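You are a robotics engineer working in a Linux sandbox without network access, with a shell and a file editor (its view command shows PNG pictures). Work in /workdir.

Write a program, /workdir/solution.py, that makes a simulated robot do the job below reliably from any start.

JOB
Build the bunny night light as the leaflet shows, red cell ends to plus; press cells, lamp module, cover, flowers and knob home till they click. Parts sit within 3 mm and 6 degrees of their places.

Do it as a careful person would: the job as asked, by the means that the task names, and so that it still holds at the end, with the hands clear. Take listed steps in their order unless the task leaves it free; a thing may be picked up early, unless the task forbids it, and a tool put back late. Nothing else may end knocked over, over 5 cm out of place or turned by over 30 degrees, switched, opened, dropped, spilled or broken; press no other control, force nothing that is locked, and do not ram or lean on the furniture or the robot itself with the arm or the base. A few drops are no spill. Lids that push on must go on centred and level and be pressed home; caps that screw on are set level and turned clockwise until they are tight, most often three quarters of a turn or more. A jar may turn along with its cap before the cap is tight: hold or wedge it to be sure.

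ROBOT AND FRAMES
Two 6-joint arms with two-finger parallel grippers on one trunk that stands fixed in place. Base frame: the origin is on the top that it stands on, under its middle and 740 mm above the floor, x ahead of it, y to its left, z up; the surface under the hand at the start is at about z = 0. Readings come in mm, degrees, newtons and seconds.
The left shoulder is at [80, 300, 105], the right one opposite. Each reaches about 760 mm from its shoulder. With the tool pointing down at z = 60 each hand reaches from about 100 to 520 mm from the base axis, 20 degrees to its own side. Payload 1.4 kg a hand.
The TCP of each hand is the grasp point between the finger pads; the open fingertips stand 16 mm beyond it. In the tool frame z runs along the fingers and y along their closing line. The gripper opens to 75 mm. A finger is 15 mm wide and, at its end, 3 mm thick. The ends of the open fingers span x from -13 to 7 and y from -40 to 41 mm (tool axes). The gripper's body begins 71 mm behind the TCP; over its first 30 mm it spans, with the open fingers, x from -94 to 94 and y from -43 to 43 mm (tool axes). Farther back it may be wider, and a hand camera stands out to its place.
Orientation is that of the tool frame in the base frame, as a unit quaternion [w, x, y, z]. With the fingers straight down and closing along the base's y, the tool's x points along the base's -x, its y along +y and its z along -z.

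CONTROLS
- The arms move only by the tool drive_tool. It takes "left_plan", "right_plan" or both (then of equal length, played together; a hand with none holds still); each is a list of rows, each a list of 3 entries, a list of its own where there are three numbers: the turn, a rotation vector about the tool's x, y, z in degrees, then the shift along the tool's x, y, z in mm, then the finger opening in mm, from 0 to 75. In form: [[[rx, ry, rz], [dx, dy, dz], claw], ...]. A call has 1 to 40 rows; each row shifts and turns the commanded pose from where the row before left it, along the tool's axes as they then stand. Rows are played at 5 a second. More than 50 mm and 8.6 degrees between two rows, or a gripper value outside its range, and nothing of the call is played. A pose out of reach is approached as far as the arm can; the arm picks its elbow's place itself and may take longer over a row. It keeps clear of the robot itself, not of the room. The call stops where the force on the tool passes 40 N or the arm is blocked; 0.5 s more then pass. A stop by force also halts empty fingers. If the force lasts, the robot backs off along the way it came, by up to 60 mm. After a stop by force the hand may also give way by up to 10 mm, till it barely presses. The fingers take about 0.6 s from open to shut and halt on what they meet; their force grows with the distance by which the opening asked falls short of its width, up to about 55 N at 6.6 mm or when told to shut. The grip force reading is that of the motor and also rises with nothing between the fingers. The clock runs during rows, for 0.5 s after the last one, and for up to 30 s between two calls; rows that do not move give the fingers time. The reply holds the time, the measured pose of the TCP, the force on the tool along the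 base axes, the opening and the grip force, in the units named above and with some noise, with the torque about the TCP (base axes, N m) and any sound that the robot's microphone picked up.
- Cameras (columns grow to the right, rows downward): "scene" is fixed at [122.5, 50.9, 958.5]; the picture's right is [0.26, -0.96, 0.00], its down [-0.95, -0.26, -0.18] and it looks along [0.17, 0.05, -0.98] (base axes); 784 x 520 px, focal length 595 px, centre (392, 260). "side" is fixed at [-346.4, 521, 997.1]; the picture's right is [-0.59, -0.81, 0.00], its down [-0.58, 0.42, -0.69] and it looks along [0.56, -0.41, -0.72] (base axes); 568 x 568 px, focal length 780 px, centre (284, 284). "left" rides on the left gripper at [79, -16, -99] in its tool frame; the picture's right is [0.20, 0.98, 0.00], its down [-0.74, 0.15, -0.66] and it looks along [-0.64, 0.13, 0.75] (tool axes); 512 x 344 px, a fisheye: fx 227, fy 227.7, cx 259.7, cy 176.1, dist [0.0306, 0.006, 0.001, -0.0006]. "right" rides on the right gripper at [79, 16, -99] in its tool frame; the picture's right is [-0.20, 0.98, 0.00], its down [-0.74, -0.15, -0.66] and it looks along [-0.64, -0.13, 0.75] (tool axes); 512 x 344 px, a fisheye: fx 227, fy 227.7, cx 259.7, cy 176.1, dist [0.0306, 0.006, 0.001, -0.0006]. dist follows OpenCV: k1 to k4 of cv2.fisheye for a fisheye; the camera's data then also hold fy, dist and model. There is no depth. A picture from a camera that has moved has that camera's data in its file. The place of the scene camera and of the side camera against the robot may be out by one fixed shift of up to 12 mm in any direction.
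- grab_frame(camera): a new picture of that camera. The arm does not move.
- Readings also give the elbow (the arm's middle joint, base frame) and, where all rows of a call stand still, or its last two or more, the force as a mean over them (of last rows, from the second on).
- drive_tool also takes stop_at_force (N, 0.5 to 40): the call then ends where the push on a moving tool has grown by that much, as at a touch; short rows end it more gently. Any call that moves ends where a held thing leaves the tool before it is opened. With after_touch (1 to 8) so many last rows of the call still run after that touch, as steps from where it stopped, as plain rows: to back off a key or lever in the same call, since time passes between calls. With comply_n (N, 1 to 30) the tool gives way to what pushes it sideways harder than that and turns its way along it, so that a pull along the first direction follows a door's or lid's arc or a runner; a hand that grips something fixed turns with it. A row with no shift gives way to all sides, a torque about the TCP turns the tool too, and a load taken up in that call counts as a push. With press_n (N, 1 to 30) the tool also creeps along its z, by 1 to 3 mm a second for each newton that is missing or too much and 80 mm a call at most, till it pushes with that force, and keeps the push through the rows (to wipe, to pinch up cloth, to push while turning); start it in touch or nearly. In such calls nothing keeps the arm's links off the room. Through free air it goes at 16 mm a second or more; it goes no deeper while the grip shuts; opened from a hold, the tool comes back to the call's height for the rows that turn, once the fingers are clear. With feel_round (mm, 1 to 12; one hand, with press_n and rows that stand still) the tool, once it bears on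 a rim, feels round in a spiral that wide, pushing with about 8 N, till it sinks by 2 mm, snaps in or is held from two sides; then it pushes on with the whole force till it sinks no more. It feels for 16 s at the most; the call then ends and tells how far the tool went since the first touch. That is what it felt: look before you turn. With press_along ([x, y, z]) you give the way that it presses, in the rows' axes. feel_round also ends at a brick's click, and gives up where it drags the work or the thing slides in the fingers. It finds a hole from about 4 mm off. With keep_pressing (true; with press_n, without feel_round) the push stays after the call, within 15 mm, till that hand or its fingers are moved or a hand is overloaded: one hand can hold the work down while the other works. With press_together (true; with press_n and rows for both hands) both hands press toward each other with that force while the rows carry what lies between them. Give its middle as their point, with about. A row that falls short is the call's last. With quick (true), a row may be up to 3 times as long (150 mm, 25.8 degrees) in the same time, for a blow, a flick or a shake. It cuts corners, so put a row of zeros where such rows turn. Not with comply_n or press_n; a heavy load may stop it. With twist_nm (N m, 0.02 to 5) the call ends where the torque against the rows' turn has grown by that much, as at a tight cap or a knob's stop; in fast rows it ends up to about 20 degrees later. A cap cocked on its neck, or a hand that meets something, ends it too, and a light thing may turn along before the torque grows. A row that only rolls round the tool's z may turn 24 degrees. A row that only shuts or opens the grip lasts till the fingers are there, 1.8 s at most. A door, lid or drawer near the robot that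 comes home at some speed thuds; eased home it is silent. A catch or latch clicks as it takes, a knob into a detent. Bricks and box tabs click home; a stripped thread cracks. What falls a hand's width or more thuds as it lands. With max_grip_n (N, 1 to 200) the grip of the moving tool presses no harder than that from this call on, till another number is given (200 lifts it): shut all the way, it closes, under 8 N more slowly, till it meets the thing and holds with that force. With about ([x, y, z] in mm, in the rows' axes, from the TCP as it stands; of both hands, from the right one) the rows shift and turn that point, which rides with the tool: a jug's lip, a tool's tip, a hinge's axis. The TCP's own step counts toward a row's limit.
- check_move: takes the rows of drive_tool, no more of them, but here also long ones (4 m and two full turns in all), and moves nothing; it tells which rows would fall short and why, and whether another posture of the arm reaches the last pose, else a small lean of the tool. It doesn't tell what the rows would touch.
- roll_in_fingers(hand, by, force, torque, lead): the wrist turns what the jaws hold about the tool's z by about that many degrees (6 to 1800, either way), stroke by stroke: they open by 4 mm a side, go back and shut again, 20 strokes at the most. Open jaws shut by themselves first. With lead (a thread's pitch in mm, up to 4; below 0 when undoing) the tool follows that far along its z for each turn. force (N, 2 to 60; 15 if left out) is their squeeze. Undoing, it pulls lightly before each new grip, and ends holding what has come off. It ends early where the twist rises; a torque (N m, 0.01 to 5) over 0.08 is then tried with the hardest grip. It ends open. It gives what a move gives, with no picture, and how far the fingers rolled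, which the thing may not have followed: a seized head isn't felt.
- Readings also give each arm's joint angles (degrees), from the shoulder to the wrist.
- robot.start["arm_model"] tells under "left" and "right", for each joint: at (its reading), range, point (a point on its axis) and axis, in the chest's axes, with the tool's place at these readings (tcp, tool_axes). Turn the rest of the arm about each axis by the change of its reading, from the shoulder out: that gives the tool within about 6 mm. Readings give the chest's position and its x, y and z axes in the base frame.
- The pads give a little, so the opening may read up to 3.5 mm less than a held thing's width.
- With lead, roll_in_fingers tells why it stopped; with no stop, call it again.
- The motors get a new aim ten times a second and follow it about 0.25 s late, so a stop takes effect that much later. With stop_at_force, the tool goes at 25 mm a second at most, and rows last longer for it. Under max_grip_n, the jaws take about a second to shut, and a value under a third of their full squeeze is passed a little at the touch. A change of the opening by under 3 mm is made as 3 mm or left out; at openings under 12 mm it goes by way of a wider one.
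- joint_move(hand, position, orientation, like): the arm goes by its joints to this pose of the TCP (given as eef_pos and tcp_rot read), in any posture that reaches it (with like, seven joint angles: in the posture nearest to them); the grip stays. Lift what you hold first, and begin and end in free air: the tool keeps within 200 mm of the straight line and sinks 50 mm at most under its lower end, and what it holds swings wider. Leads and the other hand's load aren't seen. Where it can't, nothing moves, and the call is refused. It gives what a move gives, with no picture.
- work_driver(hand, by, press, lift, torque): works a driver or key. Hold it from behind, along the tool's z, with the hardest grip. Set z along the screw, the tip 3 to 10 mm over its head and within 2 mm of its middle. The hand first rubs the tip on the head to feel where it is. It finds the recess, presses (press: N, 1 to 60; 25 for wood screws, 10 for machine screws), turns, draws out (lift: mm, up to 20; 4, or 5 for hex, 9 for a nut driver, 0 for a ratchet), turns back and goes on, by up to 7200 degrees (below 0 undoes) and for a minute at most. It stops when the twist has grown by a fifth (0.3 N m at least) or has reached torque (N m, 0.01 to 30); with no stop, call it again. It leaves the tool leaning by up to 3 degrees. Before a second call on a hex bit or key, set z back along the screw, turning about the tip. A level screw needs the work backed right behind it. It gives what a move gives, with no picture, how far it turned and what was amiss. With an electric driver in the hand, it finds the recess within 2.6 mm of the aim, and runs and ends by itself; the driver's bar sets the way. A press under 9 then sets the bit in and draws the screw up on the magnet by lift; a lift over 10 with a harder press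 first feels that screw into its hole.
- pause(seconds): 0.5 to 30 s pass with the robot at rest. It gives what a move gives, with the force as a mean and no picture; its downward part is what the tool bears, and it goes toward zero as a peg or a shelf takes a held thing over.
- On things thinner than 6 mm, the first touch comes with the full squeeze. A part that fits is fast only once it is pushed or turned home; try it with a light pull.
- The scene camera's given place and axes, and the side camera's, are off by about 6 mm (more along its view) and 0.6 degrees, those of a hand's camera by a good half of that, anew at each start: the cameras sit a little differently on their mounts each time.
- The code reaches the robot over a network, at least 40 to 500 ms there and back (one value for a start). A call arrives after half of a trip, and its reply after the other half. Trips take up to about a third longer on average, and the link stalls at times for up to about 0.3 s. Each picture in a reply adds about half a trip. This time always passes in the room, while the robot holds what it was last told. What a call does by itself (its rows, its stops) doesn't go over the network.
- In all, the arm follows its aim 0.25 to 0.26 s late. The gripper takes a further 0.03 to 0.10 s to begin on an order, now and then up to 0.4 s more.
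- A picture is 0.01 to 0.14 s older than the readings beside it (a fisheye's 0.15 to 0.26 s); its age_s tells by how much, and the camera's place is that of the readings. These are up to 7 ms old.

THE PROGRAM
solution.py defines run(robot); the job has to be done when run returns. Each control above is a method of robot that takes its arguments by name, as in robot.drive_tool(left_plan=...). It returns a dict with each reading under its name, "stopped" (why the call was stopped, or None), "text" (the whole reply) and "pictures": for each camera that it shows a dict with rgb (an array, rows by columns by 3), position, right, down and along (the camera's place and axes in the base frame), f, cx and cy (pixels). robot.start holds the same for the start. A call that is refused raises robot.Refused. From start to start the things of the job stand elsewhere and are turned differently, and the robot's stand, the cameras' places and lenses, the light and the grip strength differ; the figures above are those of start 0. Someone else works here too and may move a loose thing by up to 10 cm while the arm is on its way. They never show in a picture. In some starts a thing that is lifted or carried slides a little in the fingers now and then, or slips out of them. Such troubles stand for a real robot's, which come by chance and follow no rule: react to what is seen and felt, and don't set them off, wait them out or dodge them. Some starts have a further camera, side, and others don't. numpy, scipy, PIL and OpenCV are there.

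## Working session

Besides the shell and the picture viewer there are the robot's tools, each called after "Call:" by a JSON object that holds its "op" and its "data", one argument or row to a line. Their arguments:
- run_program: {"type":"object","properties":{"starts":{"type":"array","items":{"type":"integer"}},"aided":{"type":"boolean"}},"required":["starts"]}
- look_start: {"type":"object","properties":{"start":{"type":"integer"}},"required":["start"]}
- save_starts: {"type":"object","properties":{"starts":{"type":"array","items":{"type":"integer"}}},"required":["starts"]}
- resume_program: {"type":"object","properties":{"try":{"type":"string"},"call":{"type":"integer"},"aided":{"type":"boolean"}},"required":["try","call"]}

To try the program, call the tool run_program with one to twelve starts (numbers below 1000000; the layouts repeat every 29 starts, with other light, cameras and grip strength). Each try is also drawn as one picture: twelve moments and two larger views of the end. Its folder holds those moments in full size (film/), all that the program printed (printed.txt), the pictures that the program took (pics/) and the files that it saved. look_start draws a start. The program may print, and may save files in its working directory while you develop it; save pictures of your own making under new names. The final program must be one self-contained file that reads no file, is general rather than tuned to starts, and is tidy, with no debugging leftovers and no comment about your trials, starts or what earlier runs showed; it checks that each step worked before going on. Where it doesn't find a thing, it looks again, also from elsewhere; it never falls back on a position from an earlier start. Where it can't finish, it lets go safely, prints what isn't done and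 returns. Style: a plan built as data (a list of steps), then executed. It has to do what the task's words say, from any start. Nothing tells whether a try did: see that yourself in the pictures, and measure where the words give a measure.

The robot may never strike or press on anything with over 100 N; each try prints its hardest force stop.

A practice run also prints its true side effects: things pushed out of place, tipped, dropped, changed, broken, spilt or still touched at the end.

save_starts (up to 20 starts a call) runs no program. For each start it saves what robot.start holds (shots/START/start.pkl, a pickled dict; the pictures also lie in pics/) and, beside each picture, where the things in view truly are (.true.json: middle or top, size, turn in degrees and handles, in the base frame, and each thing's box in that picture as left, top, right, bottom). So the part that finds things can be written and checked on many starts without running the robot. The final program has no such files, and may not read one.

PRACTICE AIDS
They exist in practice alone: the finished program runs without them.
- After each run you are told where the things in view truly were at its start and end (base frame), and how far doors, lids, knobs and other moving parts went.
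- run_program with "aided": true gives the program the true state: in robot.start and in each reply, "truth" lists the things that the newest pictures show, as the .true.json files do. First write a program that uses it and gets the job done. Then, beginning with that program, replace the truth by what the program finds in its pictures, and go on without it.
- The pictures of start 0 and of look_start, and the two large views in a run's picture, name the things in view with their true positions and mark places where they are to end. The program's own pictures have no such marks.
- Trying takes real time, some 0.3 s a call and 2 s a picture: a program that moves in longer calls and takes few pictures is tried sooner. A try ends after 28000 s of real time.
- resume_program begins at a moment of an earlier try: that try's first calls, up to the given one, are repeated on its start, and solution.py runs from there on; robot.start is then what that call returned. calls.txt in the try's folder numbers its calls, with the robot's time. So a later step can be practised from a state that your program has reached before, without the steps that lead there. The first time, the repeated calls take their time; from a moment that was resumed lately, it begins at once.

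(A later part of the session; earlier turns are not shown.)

```bash
cd /workdir && ls -la . src dev runs | head -120 && cat mk.sh && wc -l src/*.py && cat src/a_geom.py
```

```text
.:
total 92
drwxr-xr-x  9 agent agent  4096 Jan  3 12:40 .
drwxr-xr-x 22 root  root   4096 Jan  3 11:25 ..
drwxr-xr-x  2 agent agent  4096 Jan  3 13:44 __pycache__
drwxr-xr-x  2 agent agent  4096 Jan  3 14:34 dev
-rwxr-xr-x  1 agent agent    89 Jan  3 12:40 mk.sh
drwxr-xr-x  2 agent agent  4096 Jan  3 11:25 pics
drwxr-xr-x 16 agent agent  4096 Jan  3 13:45 runs
drwxr-xr-x 31 agent agent  4096 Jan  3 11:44 shots
-rw-r--r--  1 agent agent 52753 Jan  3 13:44 solution.py
drwxr-xr-x  2 agent agent  4096 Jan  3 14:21 src
drwxr-xr-x  3 agent agent  4096 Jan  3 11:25 start0

dev:
total 21108
drwxr-xr-x 2 agent agent    4096 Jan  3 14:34 .
drwxr-xr-x 9 agent agent    4096 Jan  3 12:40 ..
-rw-r--r-- 1 agent agent    1076 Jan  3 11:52 base0.py
-rw-r--r-- 1 agent agent    1708 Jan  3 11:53 base1.pkl
-rw-r--r-- 1 agent agent    1153 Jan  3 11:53 base1.py
-rw-r--r-- 1 agent agent     309 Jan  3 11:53 base2.py
-rw-r--r-- 1 agent agent   16882 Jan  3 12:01 base3.pkl
-rw-r--r-- 1 agent agent    2310 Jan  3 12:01 base3.py
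-rw-r--r-- 1 agent agent    1154 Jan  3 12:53 base4.py
-rw-r--r-- 1 agent agent    1379 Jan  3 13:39 bun0.py
-rw-r--r-- 1 agent agent    1152 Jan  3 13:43 bun1.pkl
-rw-r--r-- 1 agent agent    1360 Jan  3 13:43 bun1.py
-rw-r--r-- 1 agent agent    1208 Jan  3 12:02 cal.py
-rw-r--r-- 1 agent agent     991 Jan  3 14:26 det0.py
-rw-r--r-- 1 agent agent    1271 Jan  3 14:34 det1.py
-rw-r--r-- 1 agent agent    3956 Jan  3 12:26 e1.py
-rw-r--r-- 1 agent agent    5406 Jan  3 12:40 e2.py
-rw-r--r-- 1 agent agent    6266 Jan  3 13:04 e3.py
-rw-r--r-- 1 agent agent   10458 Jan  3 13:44 e4.py
-rw-r--r-- 1 agent agent    2173 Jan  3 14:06 err1.py
-rw-r--r-- 1 agent agent     401 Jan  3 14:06 err2.py
-rw-r--r-- 1 agent agent    1266 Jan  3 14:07 err3.py
-rw-r--r-- 1 agent agent     420 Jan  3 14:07 err4.py
-rw-r--r-- 1 agent agent    1576 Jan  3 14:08 err5.py
-rw-r--r-- 1 agent agent     184 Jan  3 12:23 fing.pkl
-rw-r--r-- 1 agent agent    1808 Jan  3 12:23 fing.py
-rw-r--r-- 1 agent agent    1186 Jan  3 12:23 fing2.py
-rw-r--r-- 1 agent agent    2352 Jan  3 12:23 fing3.py
-rw-r--r-- 1 agent agent    3293 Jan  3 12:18 fit1.pkl
-rw-r--r-- 1 agent agent    2662 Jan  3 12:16 fit1.py
-rw-r--r-- 1 agent agent    2150 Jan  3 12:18 fit2.pkl
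-rw-r--r-- 1 agent agent    1844 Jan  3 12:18 fit2.py
-rw-r--r-- 1 agent agent     466 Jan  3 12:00 fr.py
-rw-r--r-- 1 agent agent     497 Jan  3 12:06 fr2.py
-rw-r--r-- 1 agent agent    2157 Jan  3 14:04 gt.py
-rw-r--r-- 1 agent agent  152610 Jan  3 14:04 gt_010.pkl
-rw-r--r-- 1 agent agent   33051 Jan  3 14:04 gt_011_start0.pkl
-rw-r--r-- 1 agent agent   46092 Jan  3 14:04 gt_011_start1.pkl
-rw-r--r-- 1 agent agent   71653 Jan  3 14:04 gt_011_start2.pkl
-rw-r--r-- 1 agent agent   57683 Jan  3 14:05 gt_011_start7.pkl
-rw-r--r-- 1 agent agent    2067 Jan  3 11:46 head0.py
-rw-r--r-- 1 agent agent    3189 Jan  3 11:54 head1.py
-rw-r--r-- 1 agent agent    1428 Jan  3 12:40 hook.py
-rw-r--r-- 1 agent agent    2016 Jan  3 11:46 kin.py
-rw-r--r-- 1 agent agent    2169 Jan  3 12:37 lay.py
-rw-r--r-- 1 agent agent     663 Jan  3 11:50 leaf.py
-rw-r--r-- 1 agent agent    7192 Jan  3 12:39 lib.py
-rw-r--r-- 1 agent agent 3637264 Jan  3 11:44 m0.png
-rw-r--r-- 1 agent agent 3691589 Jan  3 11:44 m1.png
-rw-r--r-- 1 agent agent 3537516 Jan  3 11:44 m2.png
-rw-r--r-- 1 agent agent 3692776 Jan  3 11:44 m3.png
-rw-r--r-- 1 agent agent 3068371 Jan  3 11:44 m4.png
-rw-r--r-- 1 agent agent     929 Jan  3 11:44 mont.py
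-rw-r--r-- 1 agent agent    1329 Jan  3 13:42 ov1.py
-rw-r--r-- 1 agent agent    4820 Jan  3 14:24 scn.pkl
-rw-r--r-- 1 agent agent    1726 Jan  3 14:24 scn.py
-rw-r--r-- 1 agent agent    1144 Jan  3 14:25 t.py
-rw-r--r-- 1 agent agent     443 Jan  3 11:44 tr.py
-rw-r--r-- 1 agent agent    1655 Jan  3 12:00 u.py
-rw-r--r-- 1 agent agent 1377828 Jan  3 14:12 v.png
-rw-r--r-- 1 agent agent 1972813 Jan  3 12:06 v2.png

runs:
total 64
drwxr-xr-x 16 agent agent 4096 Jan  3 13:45 .
drwxr-xr-x  9 agent agent 4096 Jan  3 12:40 ..
drwxr-xr-x  4 agent agent 4096 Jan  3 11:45 003_start0
drwxr-xr-x  4 agent agent 4096 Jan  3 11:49 004_start0
drwxr-xr-x  4 agent agent 4096 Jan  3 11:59 005_start0
drwxr-xr-x  4 agent agent 4096 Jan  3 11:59 005_start12
drwxr-xr-x  4 agent agent 4096 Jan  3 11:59 005_start9
drwxr-xr-x  4 agent agent 4096 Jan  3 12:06 006_start0
drwxr-xr-x  4 agent agent 4096 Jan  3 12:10 007_start0
drwxr-xr-x  4 agent agent 4096 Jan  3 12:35 008_start0
drwxr-xr-x  4 agent agent 4096 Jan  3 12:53 009_start0
drwxr-xr-x  4 agent agent 4096 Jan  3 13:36 010_start0
drwxr-xr-x  4 agent agent 4096 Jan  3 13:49 011_start0
drwxr-xr-x  4 agent agent 4096 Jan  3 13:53 011_start1
drwxr-xr-x  4 agent agent 4096 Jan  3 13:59 011_start2
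drwxr-xr-x  4 agent agent 4096 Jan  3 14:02 011_start7

src:
total 76
drwxr-xr-x 2 agent agent  4096 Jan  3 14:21 .
drwxr-xr-x 9 agent agent  4096 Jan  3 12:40 ..
-rw-r--r-- 1 agent agent  7623 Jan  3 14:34 a_geom.py
-rw-r--r-- 1 agent agent  6161 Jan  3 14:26 b_models.py
-rw-r--r-- 1 agent agent 14493 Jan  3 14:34 c_vision.py
-rw-r--r-- 1 agent agent  4222 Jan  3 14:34 d_chain.py
-rw-r--r-- 1 agent agent  9276 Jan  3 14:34 e_arm.py
-rw-r--r-- 1 agent agent 12864 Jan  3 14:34 f_bench.py
#!/bin/sh
cd /workdir; cat src/*.py "$@" > solution.py; python -m py_compile solution.py
  198 src/a_geom.py
  120 src/b_models.py
  280 src/c_vision.py
   81 src/d_chain.py
  187 src/e_arm.py
  238 src/f_bench.py
 1104 total
import copy
import functools
import itertools
from dataclasses import dataclass

import cv2
import numpy as np
from scipy.spatial import ConvexHull

# ----------------------------------------------------------------------------
# Geometry. Poses are 4x4 matrices; lengths are in mm, angles in degrees.
# ----------------------------------------------------------------------------

UP = np.array([0.0, 0.0, 1.0])


def norm(v):
    return float(np.linalg.norm(v))


def unit(v):
    v = np.asarray(v, float)
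    return v / np.maximum(np.linalg.norm(v, axis=-1, keepdims=True), 1e-12)


def wrap(angle, period=360.0):
    return (angle + period / 2) % period - period / 2


def rot(vector):
    """The rotation matrix of a rotation vector."""
    return cv2.Rodrigues(np.radians(np.asarray(vector, float)))[0]


def rotvec(R):
    """The rotation vector of a rotation matrix."""
    v = np.array([R[2, 1] - R[1, 2], R[0, 2] - R[2, 0], R[1, 0] - R[0, 1]]) / 2
    s, c = norm(v), (np.trace(R[:3, :3]) - 1) / 2
    if s < 1e-4 and c < 0:
        return np.degrees(cv2.Rodrigues(np.ascontiguousarray(R[:3, :3]))[0].ravel())
    return np.degrees(v * (np.arctan2(s, c) / s if s > 1e-9 else 1.0))


def pose(p=(0, 0, 0), R=None):
    T = np.eye(4)
    T[:3, 3] = p
    if R is not None:
        T[:3, :3] = R
    return T


def shift(x=0.0, y=0.0, z=0.0):
    return pose((x, y, z))


def turn(x=0.0, y=0.0, z=0.0):
    return pose(R=rot((x, y, z)))


def inv(T):
    return pose(-T[:3, :3].T @ T[:3, 3], T[:3, :3].T)


def apply(T, points):
    if T.ndim > 2:
        return points @ np.swapaxes(T[..., :3, :3], -1, -2) + T[..., None, :3, 3]
    return np.asarray(points, float) @ T[:3, :3].T + T[:3, 3]


def nudge(T, d):
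    """T shifted by d[:3] and turned about its own origin by d[3:], both along the base axes."""
    moved = np.array(T, float)
    moved[..., :3, 3] += d[:3]
    moved[..., :3, :3] = rot(d[3:]) @ T[..., :3, :3]
    return moved


def gap(A, B):
    """The nudge that takes A to B."""
    return np.r_[B[:3, 3] - A[:3, 3], rotvec(B[:3, :3] @ A[:3, :3].T)]


def lever(offset):
    """The matrix that turns a nudge about one point into the same nudge about a point this far from it."""
    matrix = np.eye(6)
    matrix[:3, 3:] = np.radians(np.cross(np.eye(3), offset)).T
    return matrix


def yaw_of(T):
    return float(np.degrees(np.arctan2(T[1, 0] - T[0, 1], T[0, 0] + T[1, 1])))


def tilt_of(T):
    return float(np.degrees(np.arccos(np.clip(T[2, 2], -1, 1))))


def from_quaternion(q):
    w, v = q[0], np.array(q[1:], float)
    return rot(unit(v) * 2 * np.degrees(np.arctan2(norm(v), w)))


# ----------------------------------------------------------------------------
# Shapes: every thing is a set of coloured convex solids.
# ----------------------------------------------------------------------------

def box(x, y, z):
    return np.array(list(itertools.product(x, y, z)), float)


def lathe(profile, x=0.0, y=0.0, n=24):
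    """A solid of revolution about z, from (radius, height) pairs."""
    a = np.arange(n) * 2 * np.pi / n
    grow = 1 + (np.pi / n) ** 2 / 3
    return np.vstack([np.c_[x + grow * r * np.cos(a), y + grow * r * np.sin(a), np.full(n, z)]
                      for r, z in profile])


def rod(r, z0, z1, x=0.0, y=0.0, n=24):
    return lathe([(r, z0), (r, z1)], x, y, n)


def slab(hx, hy, r, z0, z1):
    """A plate with rounded corners."""
    a = np.radians(np.linspace(0, 90, 6))
    return np.array([(sx * (hx - r + r * np.cos(t)), sy * (hy - r + r * np.sin(t)), z)
                     for sx in (-1, 1) for sy in (-1, 1) for t in a for z in (z0, z1)])


def egg(centre, radii, lean=(0, 0, 0), n=160):
    k = np.arange(n) + 0.5
    z, a = 1 - 2 * k / n, k * np.pi * (3 - 5 ** 0.5)
    ball = np.c_[np.sqrt(1 - z * z) * np.cos(a), np.sqrt(1 - z * z) * np.sin(a), z] * (1 + 2.0 / n)
    return ball * radii @ rot(lean).T + centre


def stroke(a, b, width, z0, z1):
    """A flat bar from a to b."""
    a, b = np.array(a, float), np.array(b, float)
    side = unit([a[1] - b[1], b[0] - a[0]]) * width / 2
    return np.array([(*(p + s * side), z) for p in (a, b) for s in (-1, 1) for z in (z0, z1)])


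class Shape:
    """Convex solids, each given as (corner points, colour); a colour of None only hides what is behind."""

    def __init__(self, solids, plain=False):
        self.plain = plain  # its shading shows no edges
        self.solids, ends, faces, owner = [], [], [], []
        for k, (points, colour) in enumerate(solids):
            hull = ConvexHull(points)
            planes = hull.equations[np.unique(hull.equations.round(4), axis=0, return_index=True)[1]]
            centre = (points.min(0) + points.max(0)) / 2
            self.solids.append((planes, centre, np.linalg.norm(points - centre, axis=1).max(), colour))
            i, j = np.nonzero(hull.neighbors > np.arange(len(hull.simplices))[:, None])
            pair = np.stack([hull.equations[i], hull.equations[hull.neighbors[i, j]]], 1)
            real = (pair[:, 0, :3] * pair[:, 1, :3]).sum(1) < 1 - 1e-7
            ends.append(points[np.c_[hull.simplices[i, (j + 1) % 3], hull.simplices[i, (j + 2) % 3]]][real])
            faces.append(pair[real])
            owner.append(np.full(real.sum(), k))
        self.ends, self.faces, self.owner = np.vstack(ends), np.vstack(faces), np.concatenate(owner)
        self.sharp = (self.faces[:, 0, :3] * self.faces[:, 1, :3]).sum(1) < 0.6
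        self.points = np.vstack([points for points, _ in solids])

    def outline(self, eye, step):
        """Points, tangents and solids of the edges that face the eye, `step` radians apart."""
        front = self.faces[..., :3] @ eye + self.faces[..., 3] > 0
        keep = (front[:, 0] != front[:, 1]) | (front[:, 0] & self.sharp)
        a, b = self.ends[keep, 0], self.ends[keep, 1]
        length = np.linalg.norm(unit(b - eye) - unit(a - eye), axis=1) + 1e-12
        total = np.cumsum(length)
        s = np.arange(step / 2, total[-1], step)
        i = np.searchsorted(total, s)
        return b[i] + (a - b)[i] * ((total[i] - s) / length[i])[:, None], unit(b - a)[i], self.owner[keep][i]

    def cast(self, eye, rays):
        """For each ray: the distance to the first solid that it meets, that solid, and its normal there."""
        depth, which, normal = np.full(len(rays), np.inf), np.full(len(rays), -1), np.zeros((len(rays), 3))
        for k, (planes, centre, radius, _) in enumerate(self.solids):
            along = rays @ (centre - eye)
            near = np.nonzero((norm(centre - eye) ** 2 - along ** 2 < radius ** 2) & (along > -radius))[0]
            if not len(near):
                continue
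            slope = rays[near] @ planes[:, :3].T
            t = -(planes[:, :3] @ eye + planes[:, 3]) / np.where(slope == 0, 1e-12, slope)
            entries = np.where(slope < 0, t, -np.inf)
            face = entries.argmax(1)
            t_in = entries[np.arange(len(near)), face]
            hit = (t_in > 0) & (t_in < np.where(slope < 0, np.inf, t).min(1)) & (t_in < depth[near])
            depth[near[hit]], which[near[hit]], normal[near[hit]] = t_in[hit], k, planes[face[hit], :3]
        return depth, which, normal

    def from_above(self, T, places):
        """With the shape at T: the height of its top over each place (-inf beside it), and the solid there."""
        eye = T[:3, 3] + 1e5 * UP
        rays = unit(np.c_[places.reshape(-1, 2), np.zeros(places.size // 2)] - eye)
        depth, which, _ = self.cast(apply(inv(T), eye), rays @ T[:3, :3])
        return (eye[2] + depth * rays[:, 2]).reshape(places.shape[:-1]), which.reshape(places.shape[:-1])
```

```bash
cd /workdir && cat src/b_models.py src/c_vision.py
```

```text
# ----------------------------------------------------------------------------
# The kit. A thing's origin is the middle of the face that it stands on.
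# ----------------------------------------------------------------------------

WHITE, BLACK, STEEL, WOOD = (220, 220, 219), (52, 55, 60), (190, 190, 194), (190, 165, 127)
RED, BLUE, PINK, GOLD = (205, 62, 58), (75, 105, 145), (220, 141, 172), (222, 190, 100)
GREEN, DARK_GREEN, SHADOW = (92, 138, 86), (35, 100, 57), (12, 26, 5)

PLATE = 14.0  # the height of the base's plate
DECK = 32.0  # the height of the cover's top
BOARD = 9.0  # the height of the boards that the parts come on
HOLDERS = (31.0, -31.0)
SHAFT = (48.0, -34.2)
FLOWER_HOLES = ((-52.0, -36.1), (-19.0, -43.2), (14.0, -43.2))


def base_solids():
    solids = []
    for y in HOLDERS:
        wide = (y - 10.4, y + 10.4)
        solids += [(box((-29.8, 29.8), wide, (0, 4)), BLACK), (box((-48.9, -39.9), (y - 1.1, y + 1.1), (0, 0.2)), BLACK)]
        for s in (-1, 1):
            solids.append((box((s * 26.05, s * 29.8), wide, (0, 16)), BLACK))
            solids += [(box((s * 16.2, s * 21.9), (y + t * 7.6, y + t * 10.25), (0, 11)), BLACK) for t in (-1, 1)]
    for x, y in ((44.5, 31.1), (36.9, -46.75)):
        solids += [(box((x - a, x + a), (y - b, y + b), (0, 0.2)), RED) for a, b in ((4.5, 1.1), (1.1, 4.5))]
    solids += [(stroke((-34.15, 0), end, 1.3, 0.5, 0.8), BLACK) for end in ((-30.3, 25), (-30.3, -25), (-12, 0))]
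    solids += [(stroke((37.2, 20), (36.2, -18), 1.3, 0.5, 0.8), RED),
               (box((-12.8, 12.8), (-9.3, 9.3), (0, 9.7)), BLACK),
               (box((-6.7, 6.7), (-6.7, 6.7), (0, 11.6)) + (*SHAFT, 0), BLUE),
               (rod(2.8, 11.6, 44, *SHAFT, n=12), STEEL),
               (slab(75, 60, 16, -PLATE, 0), WHITE)]
    return [(points + (0, 0, PLATE), colour) for points, colour in solids]


def cover_solids():
    holes = [(rod(3.4, DECK, DECK + 0.05, x, y, 16), SHADOW) for x, y in FLOWER_HOLES]
    return holes + [(rod(5.6, DECK, DECK + 0.05, *SHAFT, n=16), SHADOW), (slab(74, 59, 14.4, 0, DECK), GREEN),
                    (rod(19.7, DECK, 45.5), GREEN), (rod(13.65, 45.5, 45.55), SHADOW)]


def cell_solids():
    parts = ((6.8, -24.8, 8.9, 24, BLACK), (6.8, 8.9, 23.7, 24, RED), (2.6, 23.7, 25, 12, STEEL))
    return [(rod(r, a, b, n=n)[:, [2, 0, 1]] + (0, 0, 7), colour) for r, a, b, n, colour in parts]


def lamp_solids():
    return [(box((-13, 13), (-9.5, 9.5), (0, 2.3)), DARK_GREEN), (rod(8.1, 2.3, 30), WHITE),
            (egg((0, 0, 32.5), (5.1, 5.1, 5.4), n=100), GOLD)]


def flower_solids():
    petals = [(rod(4.05, 12.8, 19.7, 7.05 * np.cos(a), 7.05 * np.sin(a), 12), PINK) for a in np.arange(6) * np.pi / 3]
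    return petals + [(rod(7, 12.8, 19.7, n=12), PINK), (lathe([(3.7, 19.7), (2.9, 21.5), (1.1, 22.8)], n=12), GOLD),
                     (rod(5.6, 0, 1.5, n=16), (25, 60, 22)), (rod(2.5, 1.5, 12.8, n=12), (25, 60, 22))]


def knob_solids():
    return [(rod(11, 0, 16.4), (220, 195, 155))]


def diffuser_solids():
    return [(lathe([(13, 0), (13, 31.5), (11.6, 34.5)]), (240, 230, 160))]


def bunny_solids():
    fur = (((8.5, 1.4, 16.2), (25.7, 22.9, 19.5), -21),
           ((-15.8, -1.1, 41.2), (19.2, 17.5, 14.2), -19),
           ((31.3, 4.1, 20.4), (6.6, 7.5, 5.4), 0),
           ((-0.5, -2.7, 64.7), (8.1, 8.1, 12.4), 6),
           ((5.6, 6.1, 63.4), (7.4, 4.3, 8.4), 8),
           ((12.8, -1.0, 58.6), (5.8, 8.7, 5.8), 3),
           ((-12.3, 15.7, 7.5), (11.0, 5.0, 3.4), 0),
           ((-12.1, -19.3, 6.2), (10.3, 4.5, 5.5), 0),
           ((-8.2, -0.7, 22.5), (12.0, 10.6, 15.7), 0))
    spots = (((-26.0, 12.0, 44.3), BLACK), ((-26.0, -14.2, 44.3), BLACK), ((-34.0, -1.8, 39.2), PINK))
    return ([(egg(centre, radii, (0, lean, 0), int(8 * max(radii))), WHITE) for centre, radii, lean in fur]
            + [(egg(centre, (2.2, 2.2, 2.2), n=30), colour) for centre, colour in spots])


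def finger_solids(opening):
    """Both fingers, in the tool's frame."""
    cuts = ((16, -5, 6, 0, 2.4), (-9.2, -27.5, 5.8, 0.6, 7.2), (-45, -54.4, 5.6, 2.2, 22.2))
    return [(np.vstack([box((far, near), (s * (opening / 2 + inner), s * (opening / 2 + outer)), (z,))
                        for z, far, near, inner, outer in pair]), (34, 34, 34))
            for s in (-1, 1) for pair in zip(cuts, cuts[1:])]


@dataclass(eq=False)
class Kind:
    """What is known of one kind of thing: how it looks, where it is held, and how it goes into its place."""
    name: str
    solids: list
    period: float = 360.0  # it is the same after this turn; 0: it is round
    plain: bool = False  # its shading shows no edges
    pinch: tuple = (0, 0, 0)  # the point between the pads
    past: float = 5.0  # how far the fingertips go past that point
    sides: tuple = tuple(range(0, 360, 15))  # the turns of the hand with which it can be held
    width: float = 0.0  # between the pads
    squeeze: float = 200.0
    clear: float = 0.0  # this far above its place it is free of the night light
    entry: float = 0.0  # this far above its place it meets its seat
    clicks: bool = True


MAT = Kind("cover board", [(slab(95, 120, 8, 0, BOARD), WOOD)], period=180)
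TRAY = Kind("fittings board", [(slab(100, 110, 8, 0, BOARD), WOOD)], period=180)
BASE = Kind("base", base_solids())
CELL = Kind("cell", cell_solids(), pinch=(0, 0, 7), past=4.5, sides=(0, 180), width=13.5, clear=20, entry=8)
LAMP = Kind("lamp module", lamp_solids(), period=180, pinch=(0, 0, 20), past=6, width=15.5, clear=12, entry=7)
COVER = Kind("cover", cover_solids(), pinch=(0, 0, 39), width=39.5, clear=56, entry=7)
FLOWER = Kind("flower", flower_solids(), period=60, pinch=(0, 0, 16), past=7, sides=tuple(range(0, 360, 60)),
              width=21, clear=11, entry=6)
KNOB = Kind("knob", knob_solids(), period=0, pinch=(0, 0, 10), width=21.5, clear=16, entry=11)
DIFFUSER = Kind("diffuser", diffuser_solids(), period=0, plain=True, pinch=(0, 0, 26), past=6, width=25.5,
                squeeze=12, clear=22, clicks=False)
BUNNY = Kind("bunny", bunny_solids(), plain=True, pinch=(9, 1.4, 18), past=7, sides=(0, 180, 15, -15), width=45,
             squeeze=15, clear=32, clicks=False)


# ----------------------------------------------------------------------------
# Vision: shapes are drawn into pictures and their edges fitted to the real ones.
# ----------------------------------------------------------------------------

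VEIL = 70.0  # added to a colour, it makes the camera's response to shade about proportional


class Body:
    """A shape at the pose T; the last fit saw the part `seen` of its `edges`."""

    def __init__(self, shape, T):
        self.shape, self.T, self.prior = shape, T, T
        self.seen, self.edges = 0.0, 0

    @property
    def sighted(self):
        return self.edges >= 12 and self.seen > 0.42

    @property
    def merit(self):
        return self.seen * (self.seen * self.edges) ** 0.2

    def correct(self, d):
        self.T = nudge(self.T, d)


class View:
    """A picture with its lens, and the pose T of its camera."""

    def __init__(self, picture):
        u, _, vt = np.linalg.svd(np.c_[picture["right"], picture["down"], picture["along"]])
        self.T = self.prior = self.given = pose(picture["position"], u @ vt)
        self.f = np.array([picture["f"], picture.get("fy", picture["f"])], float)
        self.centre = np.array([picture["cx"], picture["cy"]], float)
        self.dist = np.array(picture["dist"], float) if picture.get("model") == "fisheye" else None
        self.rgb = balanced(picture["rgb"])
        self.tones = tone(cv2.GaussianBlur(self.rgb, (0, 0), 0.8)).astype(np.float32)
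        self.size = np.array(self.rgb.shape[1::-1])
        self.spacing = 2.0 if self.dist is None else 3.0  # pixels between the points of an edge
        self.screens = []  # (shape, pose in the camera's frame) of what stands in the way
        self.terms = {}  # how the camera's pose follows from the belief

    def bend(self, angle):
        return angle * np.polyval(np.r_[self.dist[::-1], 1.0], angle ** 2)

    def project(self, points, T=None):
        T = self.T if T is None else T
        p = (np.asarray(points, float) - T[:3, 3]) @ T[:3, :3]
        if self.dist is None:
            return p[..., :2] / np.maximum(p[..., 2:], 1e-6) * self.f + self.centre
        r = np.maximum(np.hypot(p[..., 0], p[..., 1]), 1e-9)
        return p[..., :2] * (self.bend(np.arctan2(r, p[..., 2])) / r)[..., None] * self.f + self.centre

    def rays(self, pixels):
        m = (np.asarray(pixels, float) - self.centre) / self.f
        r = np.maximum(np.linalg.norm(m, axis=-1, keepdims=True), 1e-9)
        angle = np.arctan(r)
        if self.dist is not None:
            angle = r
            for _ in range(5):
                angle = angle * r / self.bend(angle)
        return np.concatenate([m / r * np.sin(angle), np.cos(angle)], -1) @ self.T[:3, :3].T

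    def on_level(self, pixels, z):
        """Where the rays through these pixels meet the height z."""
        rays, eye = self.rays(pixels), self.T[:3, 3]
        return eye + rays * ((z - eye[2]) / np.minimum(rays[..., 2], -1e-6))[..., None]

    def shows(self, pixels, margin=3):
        inside = ((pixels > margin) & (pixels < self.size - 1 - margin)).all(-1)
        if self.dist is not None:
            inside &= np.linalg.norm(pixels - self.centre, axis=-1) < 0.485 * self.size[0] - margin
        return inside

    def screened(self):
        """An image of a quarter of the size: 1 where something stands in the way."""
        pixels = np.dstack(np.meshgrid(*(np.arange(0, n, 4) for n in self.size)))
        return np.float32(self.cast([], pixels.reshape(-1, 2))[1] >= 0).reshape(pixels.shape[:2])

    def cast(self, bodies, pixels):
        """For each pixel: the depth, the body (-1: none) and its shaded colour (NaN: unknown)."""
        rays = self.rays(pixels)
        depth, owner, colour = np.full(len(rays), np.inf), np.full(len(rays), -1), np.full((len(rays), 3), np.nan)
        for k, body in enumerate(list(bodies) + [Body(shape, self.T @ T) for shape, T in self.screens]):
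            R = body.T[:3, :3]
            d, which, normal = body.shape.cast(apply(inv(body.T), self.T[:3, 3]), rays @ R)
            hit = d < depth
            palette = np.array([solid[3] or (np.nan,) * 3 for solid in body.shape.solids], float)
            depth[hit], owner[hit] = d[hit], k
            light = 0.66 + 0.34 * np.maximum(normal[hit] @ R[2], -0.3)
            if body.shape.plain:
                light[:] = 0.9
            colour[hit] = (palette[which[hit]] + VEIL) * light[:, None] - VEIL
        return depth, owner, colour


def balanced(rgb):
    """The picture as floats, with the colour cast taken out and the grey table top at a set brightness."""
    image = np.asarray(rgb, np.float32)[..., :3]
    few = image[::4, ::4].reshape(-1, 3)
    few = few[(few.min(1) > 45) & (few.max(1) < 245)]
    if len(few) < 50:
        return image
    chroma = np.log(few[:, ::2] / few[:, 1:2])
    grey = np.zeros(2)
    for width in (0.16, 0.1, 0.06, 0.04, 0.04):
        weight = np.exp(-0.5 * ((chroma - grey) ** 2).sum(1) / width ** 2) + 1e-9
        grey = weight @ chroma / weight.sum()
    order = np.argsort(few[:, 1])
    level = few[order, 1][np.searchsorted(np.cumsum(weight[order]), weight.sum() / 2)]
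    gain = np.clip(140 / level, 0.8, 1.3) * np.exp([-grey[0], 0, -grey[1]])
    return image * gain.astype(np.float32)


def sample(image, pixels, how=cv2.INTER_LINEAR):
    flat = np.asarray(pixels, np.float32).reshape(-1, 2)
    padded = np.zeros((-(-len(flat) // 1024) * 1024 or 1024, 2), np.float32)
    padded[:len(flat)] = flat
    values = cv2.remap(image, padded.reshape(-1, 1024, 2), None, how, borderMode=cv2.BORDER_REPLICATE)
    return values.reshape(len(padded), -1)[:len(flat)].reshape(*pixels.shape[:-1], -1)


def tone(rgb):
    """Log brightness and two colour contrasts, which shade hardly changes."""
    r, g, b = np.moveaxis(np.log(np.maximum(rgb, 0) + VEIL), -1, 0)
    return np.stack([(r + g + b) / 2, 2.7 * (r - g), 2.7 * (g - b)], -1)


def unlike(seen, due):
    """How badly two tones agree (about 1 for plainly different things), forgiving light and shade."""
    light, u, v = np.moveaxis(seen - due, -1, 0)
    vivid = np.hypot(due[..., 1], due[..., 2])
    paler = (u * due[..., 1] + v * due[..., 2]) / (vivid + 1e-6)
    return (light / 0.8) ** 2 + (paler / (0.32 + 0.45 * vivid)) ** 2 + (u * u + v * v - paler ** 2) / (0.32 + 0.15 * vivid) ** 2


class Edges:
    """The edges that a body should show in a view, with the tones on both of their sides."""

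    def __init__(self, view, body, bodies, spacing=3.0, side=1.3):
        eye = view.T[:3, 3]
        points, tangents, solid = body.shape.outline(apply(inv(body.T), eye), spacing / view.f[0])
        world = apply(body.T, points)
        pixels = view.project(world)
        keep = view.shows(pixels, 5) & np.array([s[3] is not None for s in body.shape.solids])[solid]
        points, world, pixels = points[keep], world[keep], pixels[keep]
        run = unit(view.project(world + 0.05 * tangents[keep] @ body.T[:3, :3].T) - pixels)
        normal = np.c_[run[:, 1], -run[:, 0]]
        cast = view.cast(bodies, np.vstack([pixels, pixels - side * normal, pixels + side * normal]))
        depth, owner, colour = (c.reshape(3, len(pixels), *c.shape[1:]) for c in cast)
        tones, known = tone(colour[1:]), ~np.isnan(colour[1:, :, 0])
        keep = (depth[0] > np.linalg.norm(world - eye, axis=1) - 0.6) & (known | (owner[1:] < 0)).all(0)
        keep &= (owner[1:] == list(bodies).index(body)).any(0)
        keep &= ~known.all(0) | (np.linalg.norm(tones[1] - tones[0], axis=1) > 0.15)
        self.view, self.body = view, body
        self.points, self.normal, self.tones = points[keep], normal[keep], tones[:, keep]

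    def pixels(self, T=None, camera=None):
        return self.view.project(apply(self.body.T if T is None else T, self.points), camera)

    def likeness(self, before, after):
        """How much the tones on both sides, given as (edge, try, 3), look like those of each edge."""
        step, want = after - before, unit(self.tones[1] - self.tones[0])[:, None]
        size = np.linalg.norm(step, axis=-1)
        agree = np.nan_to_num((step * want).sum(-1) / (size + 1e-6), nan=0.8).clip(0, 1) ** 2
        wrong = sum(np.nan_to_num(unlike(seen, due[:, None])) for seen, due in zip((before, after), self.tones))
        return agree * size / (size + 0.12) / (1 + wrong)

    def scan(self, nudges, pivot, most=160, side=1.6):
        """How well the picture shows the body after each of these small nudges about the pivot."""
        some = copy.copy(self)
        every = slice(None, None, len(self.points) // most + 1)
        some.tones, normal = self.tones[:, every], self.normal[every, None]
        world = apply(self.body.T, self.points[every])
        slopes = np.concatenate([np.broadcast_to(np.eye(3), (len(world), 3, 3)),
                                 np.radians(np.cross(np.eye(3), (world - pivot)[:, None]))], 1)
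        scores = []
        for batch in np.array_split(nudges, len(nudges) // 1000 + 1):
            pixels = self.view.project(world[:, None] + batch @ slopes)
            sides = (sample(self.view.tones, pixels + s * normal) for s in (-side, side))
            scores.append(np.where(self.view.shows(pixels), some.likeness(*sides), 0.05).mean(0))
        return np.concatenate(scores)

    def match(self, reach):
        """Find each edge along its normal, within `reach` pixels: sets where it was found and how surely."""
        steps = np.arange(-np.ceil(reach) - 2, np.ceil(reach) + 2.1, 0.5)
        start = self.pixels()
        rgb = sample(self.view.rgb, start[:, None] + steps[:, None] * self.normal[:, None], cv2.INTER_CUBIC)
        slope = np.linalg.norm(rgb[:, 4:-2] - rgb[:, 2:-4], axis=-1)
        quality = self.likeness(tone(rgb[:, :-6]), tone(rgb[:, 6:]))
        steps, rows = steps[4:-4], np.arange(len(start))
        low, mid, high = slope[:, :-2], slope[:, 1:-1], slope[:, 2:]
        score = ((mid >= low) & (mid > high)) * quality[:, 1:-1] * mid / (mid + 10.0)
        best = (score * np.exp(-0.5 * (steps / reach) ** 2)).argmax(1)
        low, mid, high = low[rows, best], mid[rows, best], high[rows, best]
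        offset = steps[best] + 0.25 * ((high - low) / np.maximum(2 * mid - low - high, 1e-6)).clip(-1, 1)
        self.found, self.weight = start + offset[:, None] * self.normal, score[rows, best]

    def error(self, T=None, camera=None):
        return ((self.pixels(T, camera) - self.found) * self.normal).sum(1)


def fit(view, bodies, targets, free, spread, reach=(6, 4, 3, 2, 1.5)):
    """Move what is free (the view, or bodies) till the targets' edges lie on the picture.

    `spread` is the covariance of the free poses about their priors. Sets how much of each target was seen, and
    returns the information that the picture holds about the free poses."""
    stiff, nudges = np.linalg.inv(spread), np.eye(6) * 0.02
    for k, width in enumerate(reach):
        if k % 2 == 0 or k == len(reach) - 1:
            sets = [e for e in (Edges(view, b, bodies, view.spacing) for b in targets) if len(e.points)]
        slopes = []
        for e in sets:
            e.match(width)
            error, J = e.error(), np.zeros((len(e.points), len(stiff)))
            for x, moved in ((e.body, e.error), (view, lambda T: e.error(camera=T))):
                if x in free:
                    J[:, 6 * free.index(x):][:, :6] = np.array([moved(nudge(x.T, d)) - error for d in nudges]).T / 0.02
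            slopes.append(J)
        for scale in (0.7, 0.4, 0.25):
            information, pull = 0 * stiff, stiff @ np.concatenate([gap(x.prior, x.T) for x in free])
            for e, J in zip(sets, slopes):
                error = e.error()
                weight = e.weight / (1 + (error / (scale * width)) ** 2) ** 2 / max(0.5, 0.25 * width) ** 2
                information, pull = information + (J.T * weight) @ J, pull + J.T @ (weight * error)
            for x, d in zip(free, np.linalg.solve(stiff + information, -pull).reshape(-1, 6)):
                x.T = nudge(x.T, d)
    for body in targets:
        good = [(e.weight > 0.08) & (np.abs(e.error()) < 1.0) for e in sets if e.body is body]
        body.edges = sum(map(len, good))
        body.seen = sum(g.sum() for g in good) / max(body.edges, 1)
    return information


def likeliest(sets, spread, pivot, draws=2000):
    """The nudge about the pivot, drawn from this covariance, with which the edges lie best on the picture."""
    random, root = np.random.default_rng(0), np.linalg.cholesky(spread + 1e-6 * np.eye(6))
    share = unit([len(e.points) ** 0.25 for e in sets]) ** 2
    best = np.zeros((1, 6))
    for width, side, count, keep in ((1.0, 3.0, draws, 12), (0.3, 2.2, 900, 6), (0.1, 1.6, 500, 1)):
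        tries = np.vstack([best, best[np.arange(count) % len(best)] + width * random.normal(size=(count, 6))])
        scores = sum(w * e.scan(tries @ root.T, pivot, int(12 + 110 * w), side) for w, e in zip(share, sets))
        best = tries[np.argsort(-scores * np.exp(-0.015 * (tries ** 2).sum(1)))[:keep]]
    return root @ best[0]


class Belief:
    """One Gaussian over small corrections, six numbers each, to the poses of things, arms and cameras."""

    def __init__(self):
        self.owners, self.P = [], np.zeros((0, 0))

    def loosen(self, owner, spread, keep=1.0):
        """Keep only this part of what is known about the owner, and add a spread to it."""
        if owner not in self.owners:
            self.owners.append(owner)
            self.P = np.pad(self.P, (0, 6))
        k = slice(6 * self.owners.index(owner), 6 * self.owners.index(owner) + 6)
        self.P[k] *= keep
        self.P[:, k] *= keep
        self.P[k, k] += np.diag(np.square(spread))

    def link(self, sums):
        """The matrix that gives some poses' corrections, each a sum {owner: factor} of those kept here."""
        return np.block([[terms.get(owner, np.zeros((6, 6))) for owner in self.owners] for terms in sums])

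    def spread(self, link):
        return link @ self.P @ link.T

    def learn(self, link, change, information):
        """Take in a fit that moved the linked poses by `change`."""
        spread = self.spread(link)
        gain = np.linalg.solve(spread, link @ self.P).T
        self.P -= gain @ (spread - np.linalg.inv(np.linalg.inv(spread) + information)) @ gain.T
        self.P = (self.P + self.P.T) / 2
        for owner, d in zip(self.owners, (gain @ change).reshape(-1, 6)):
            owner.correct(d)
```

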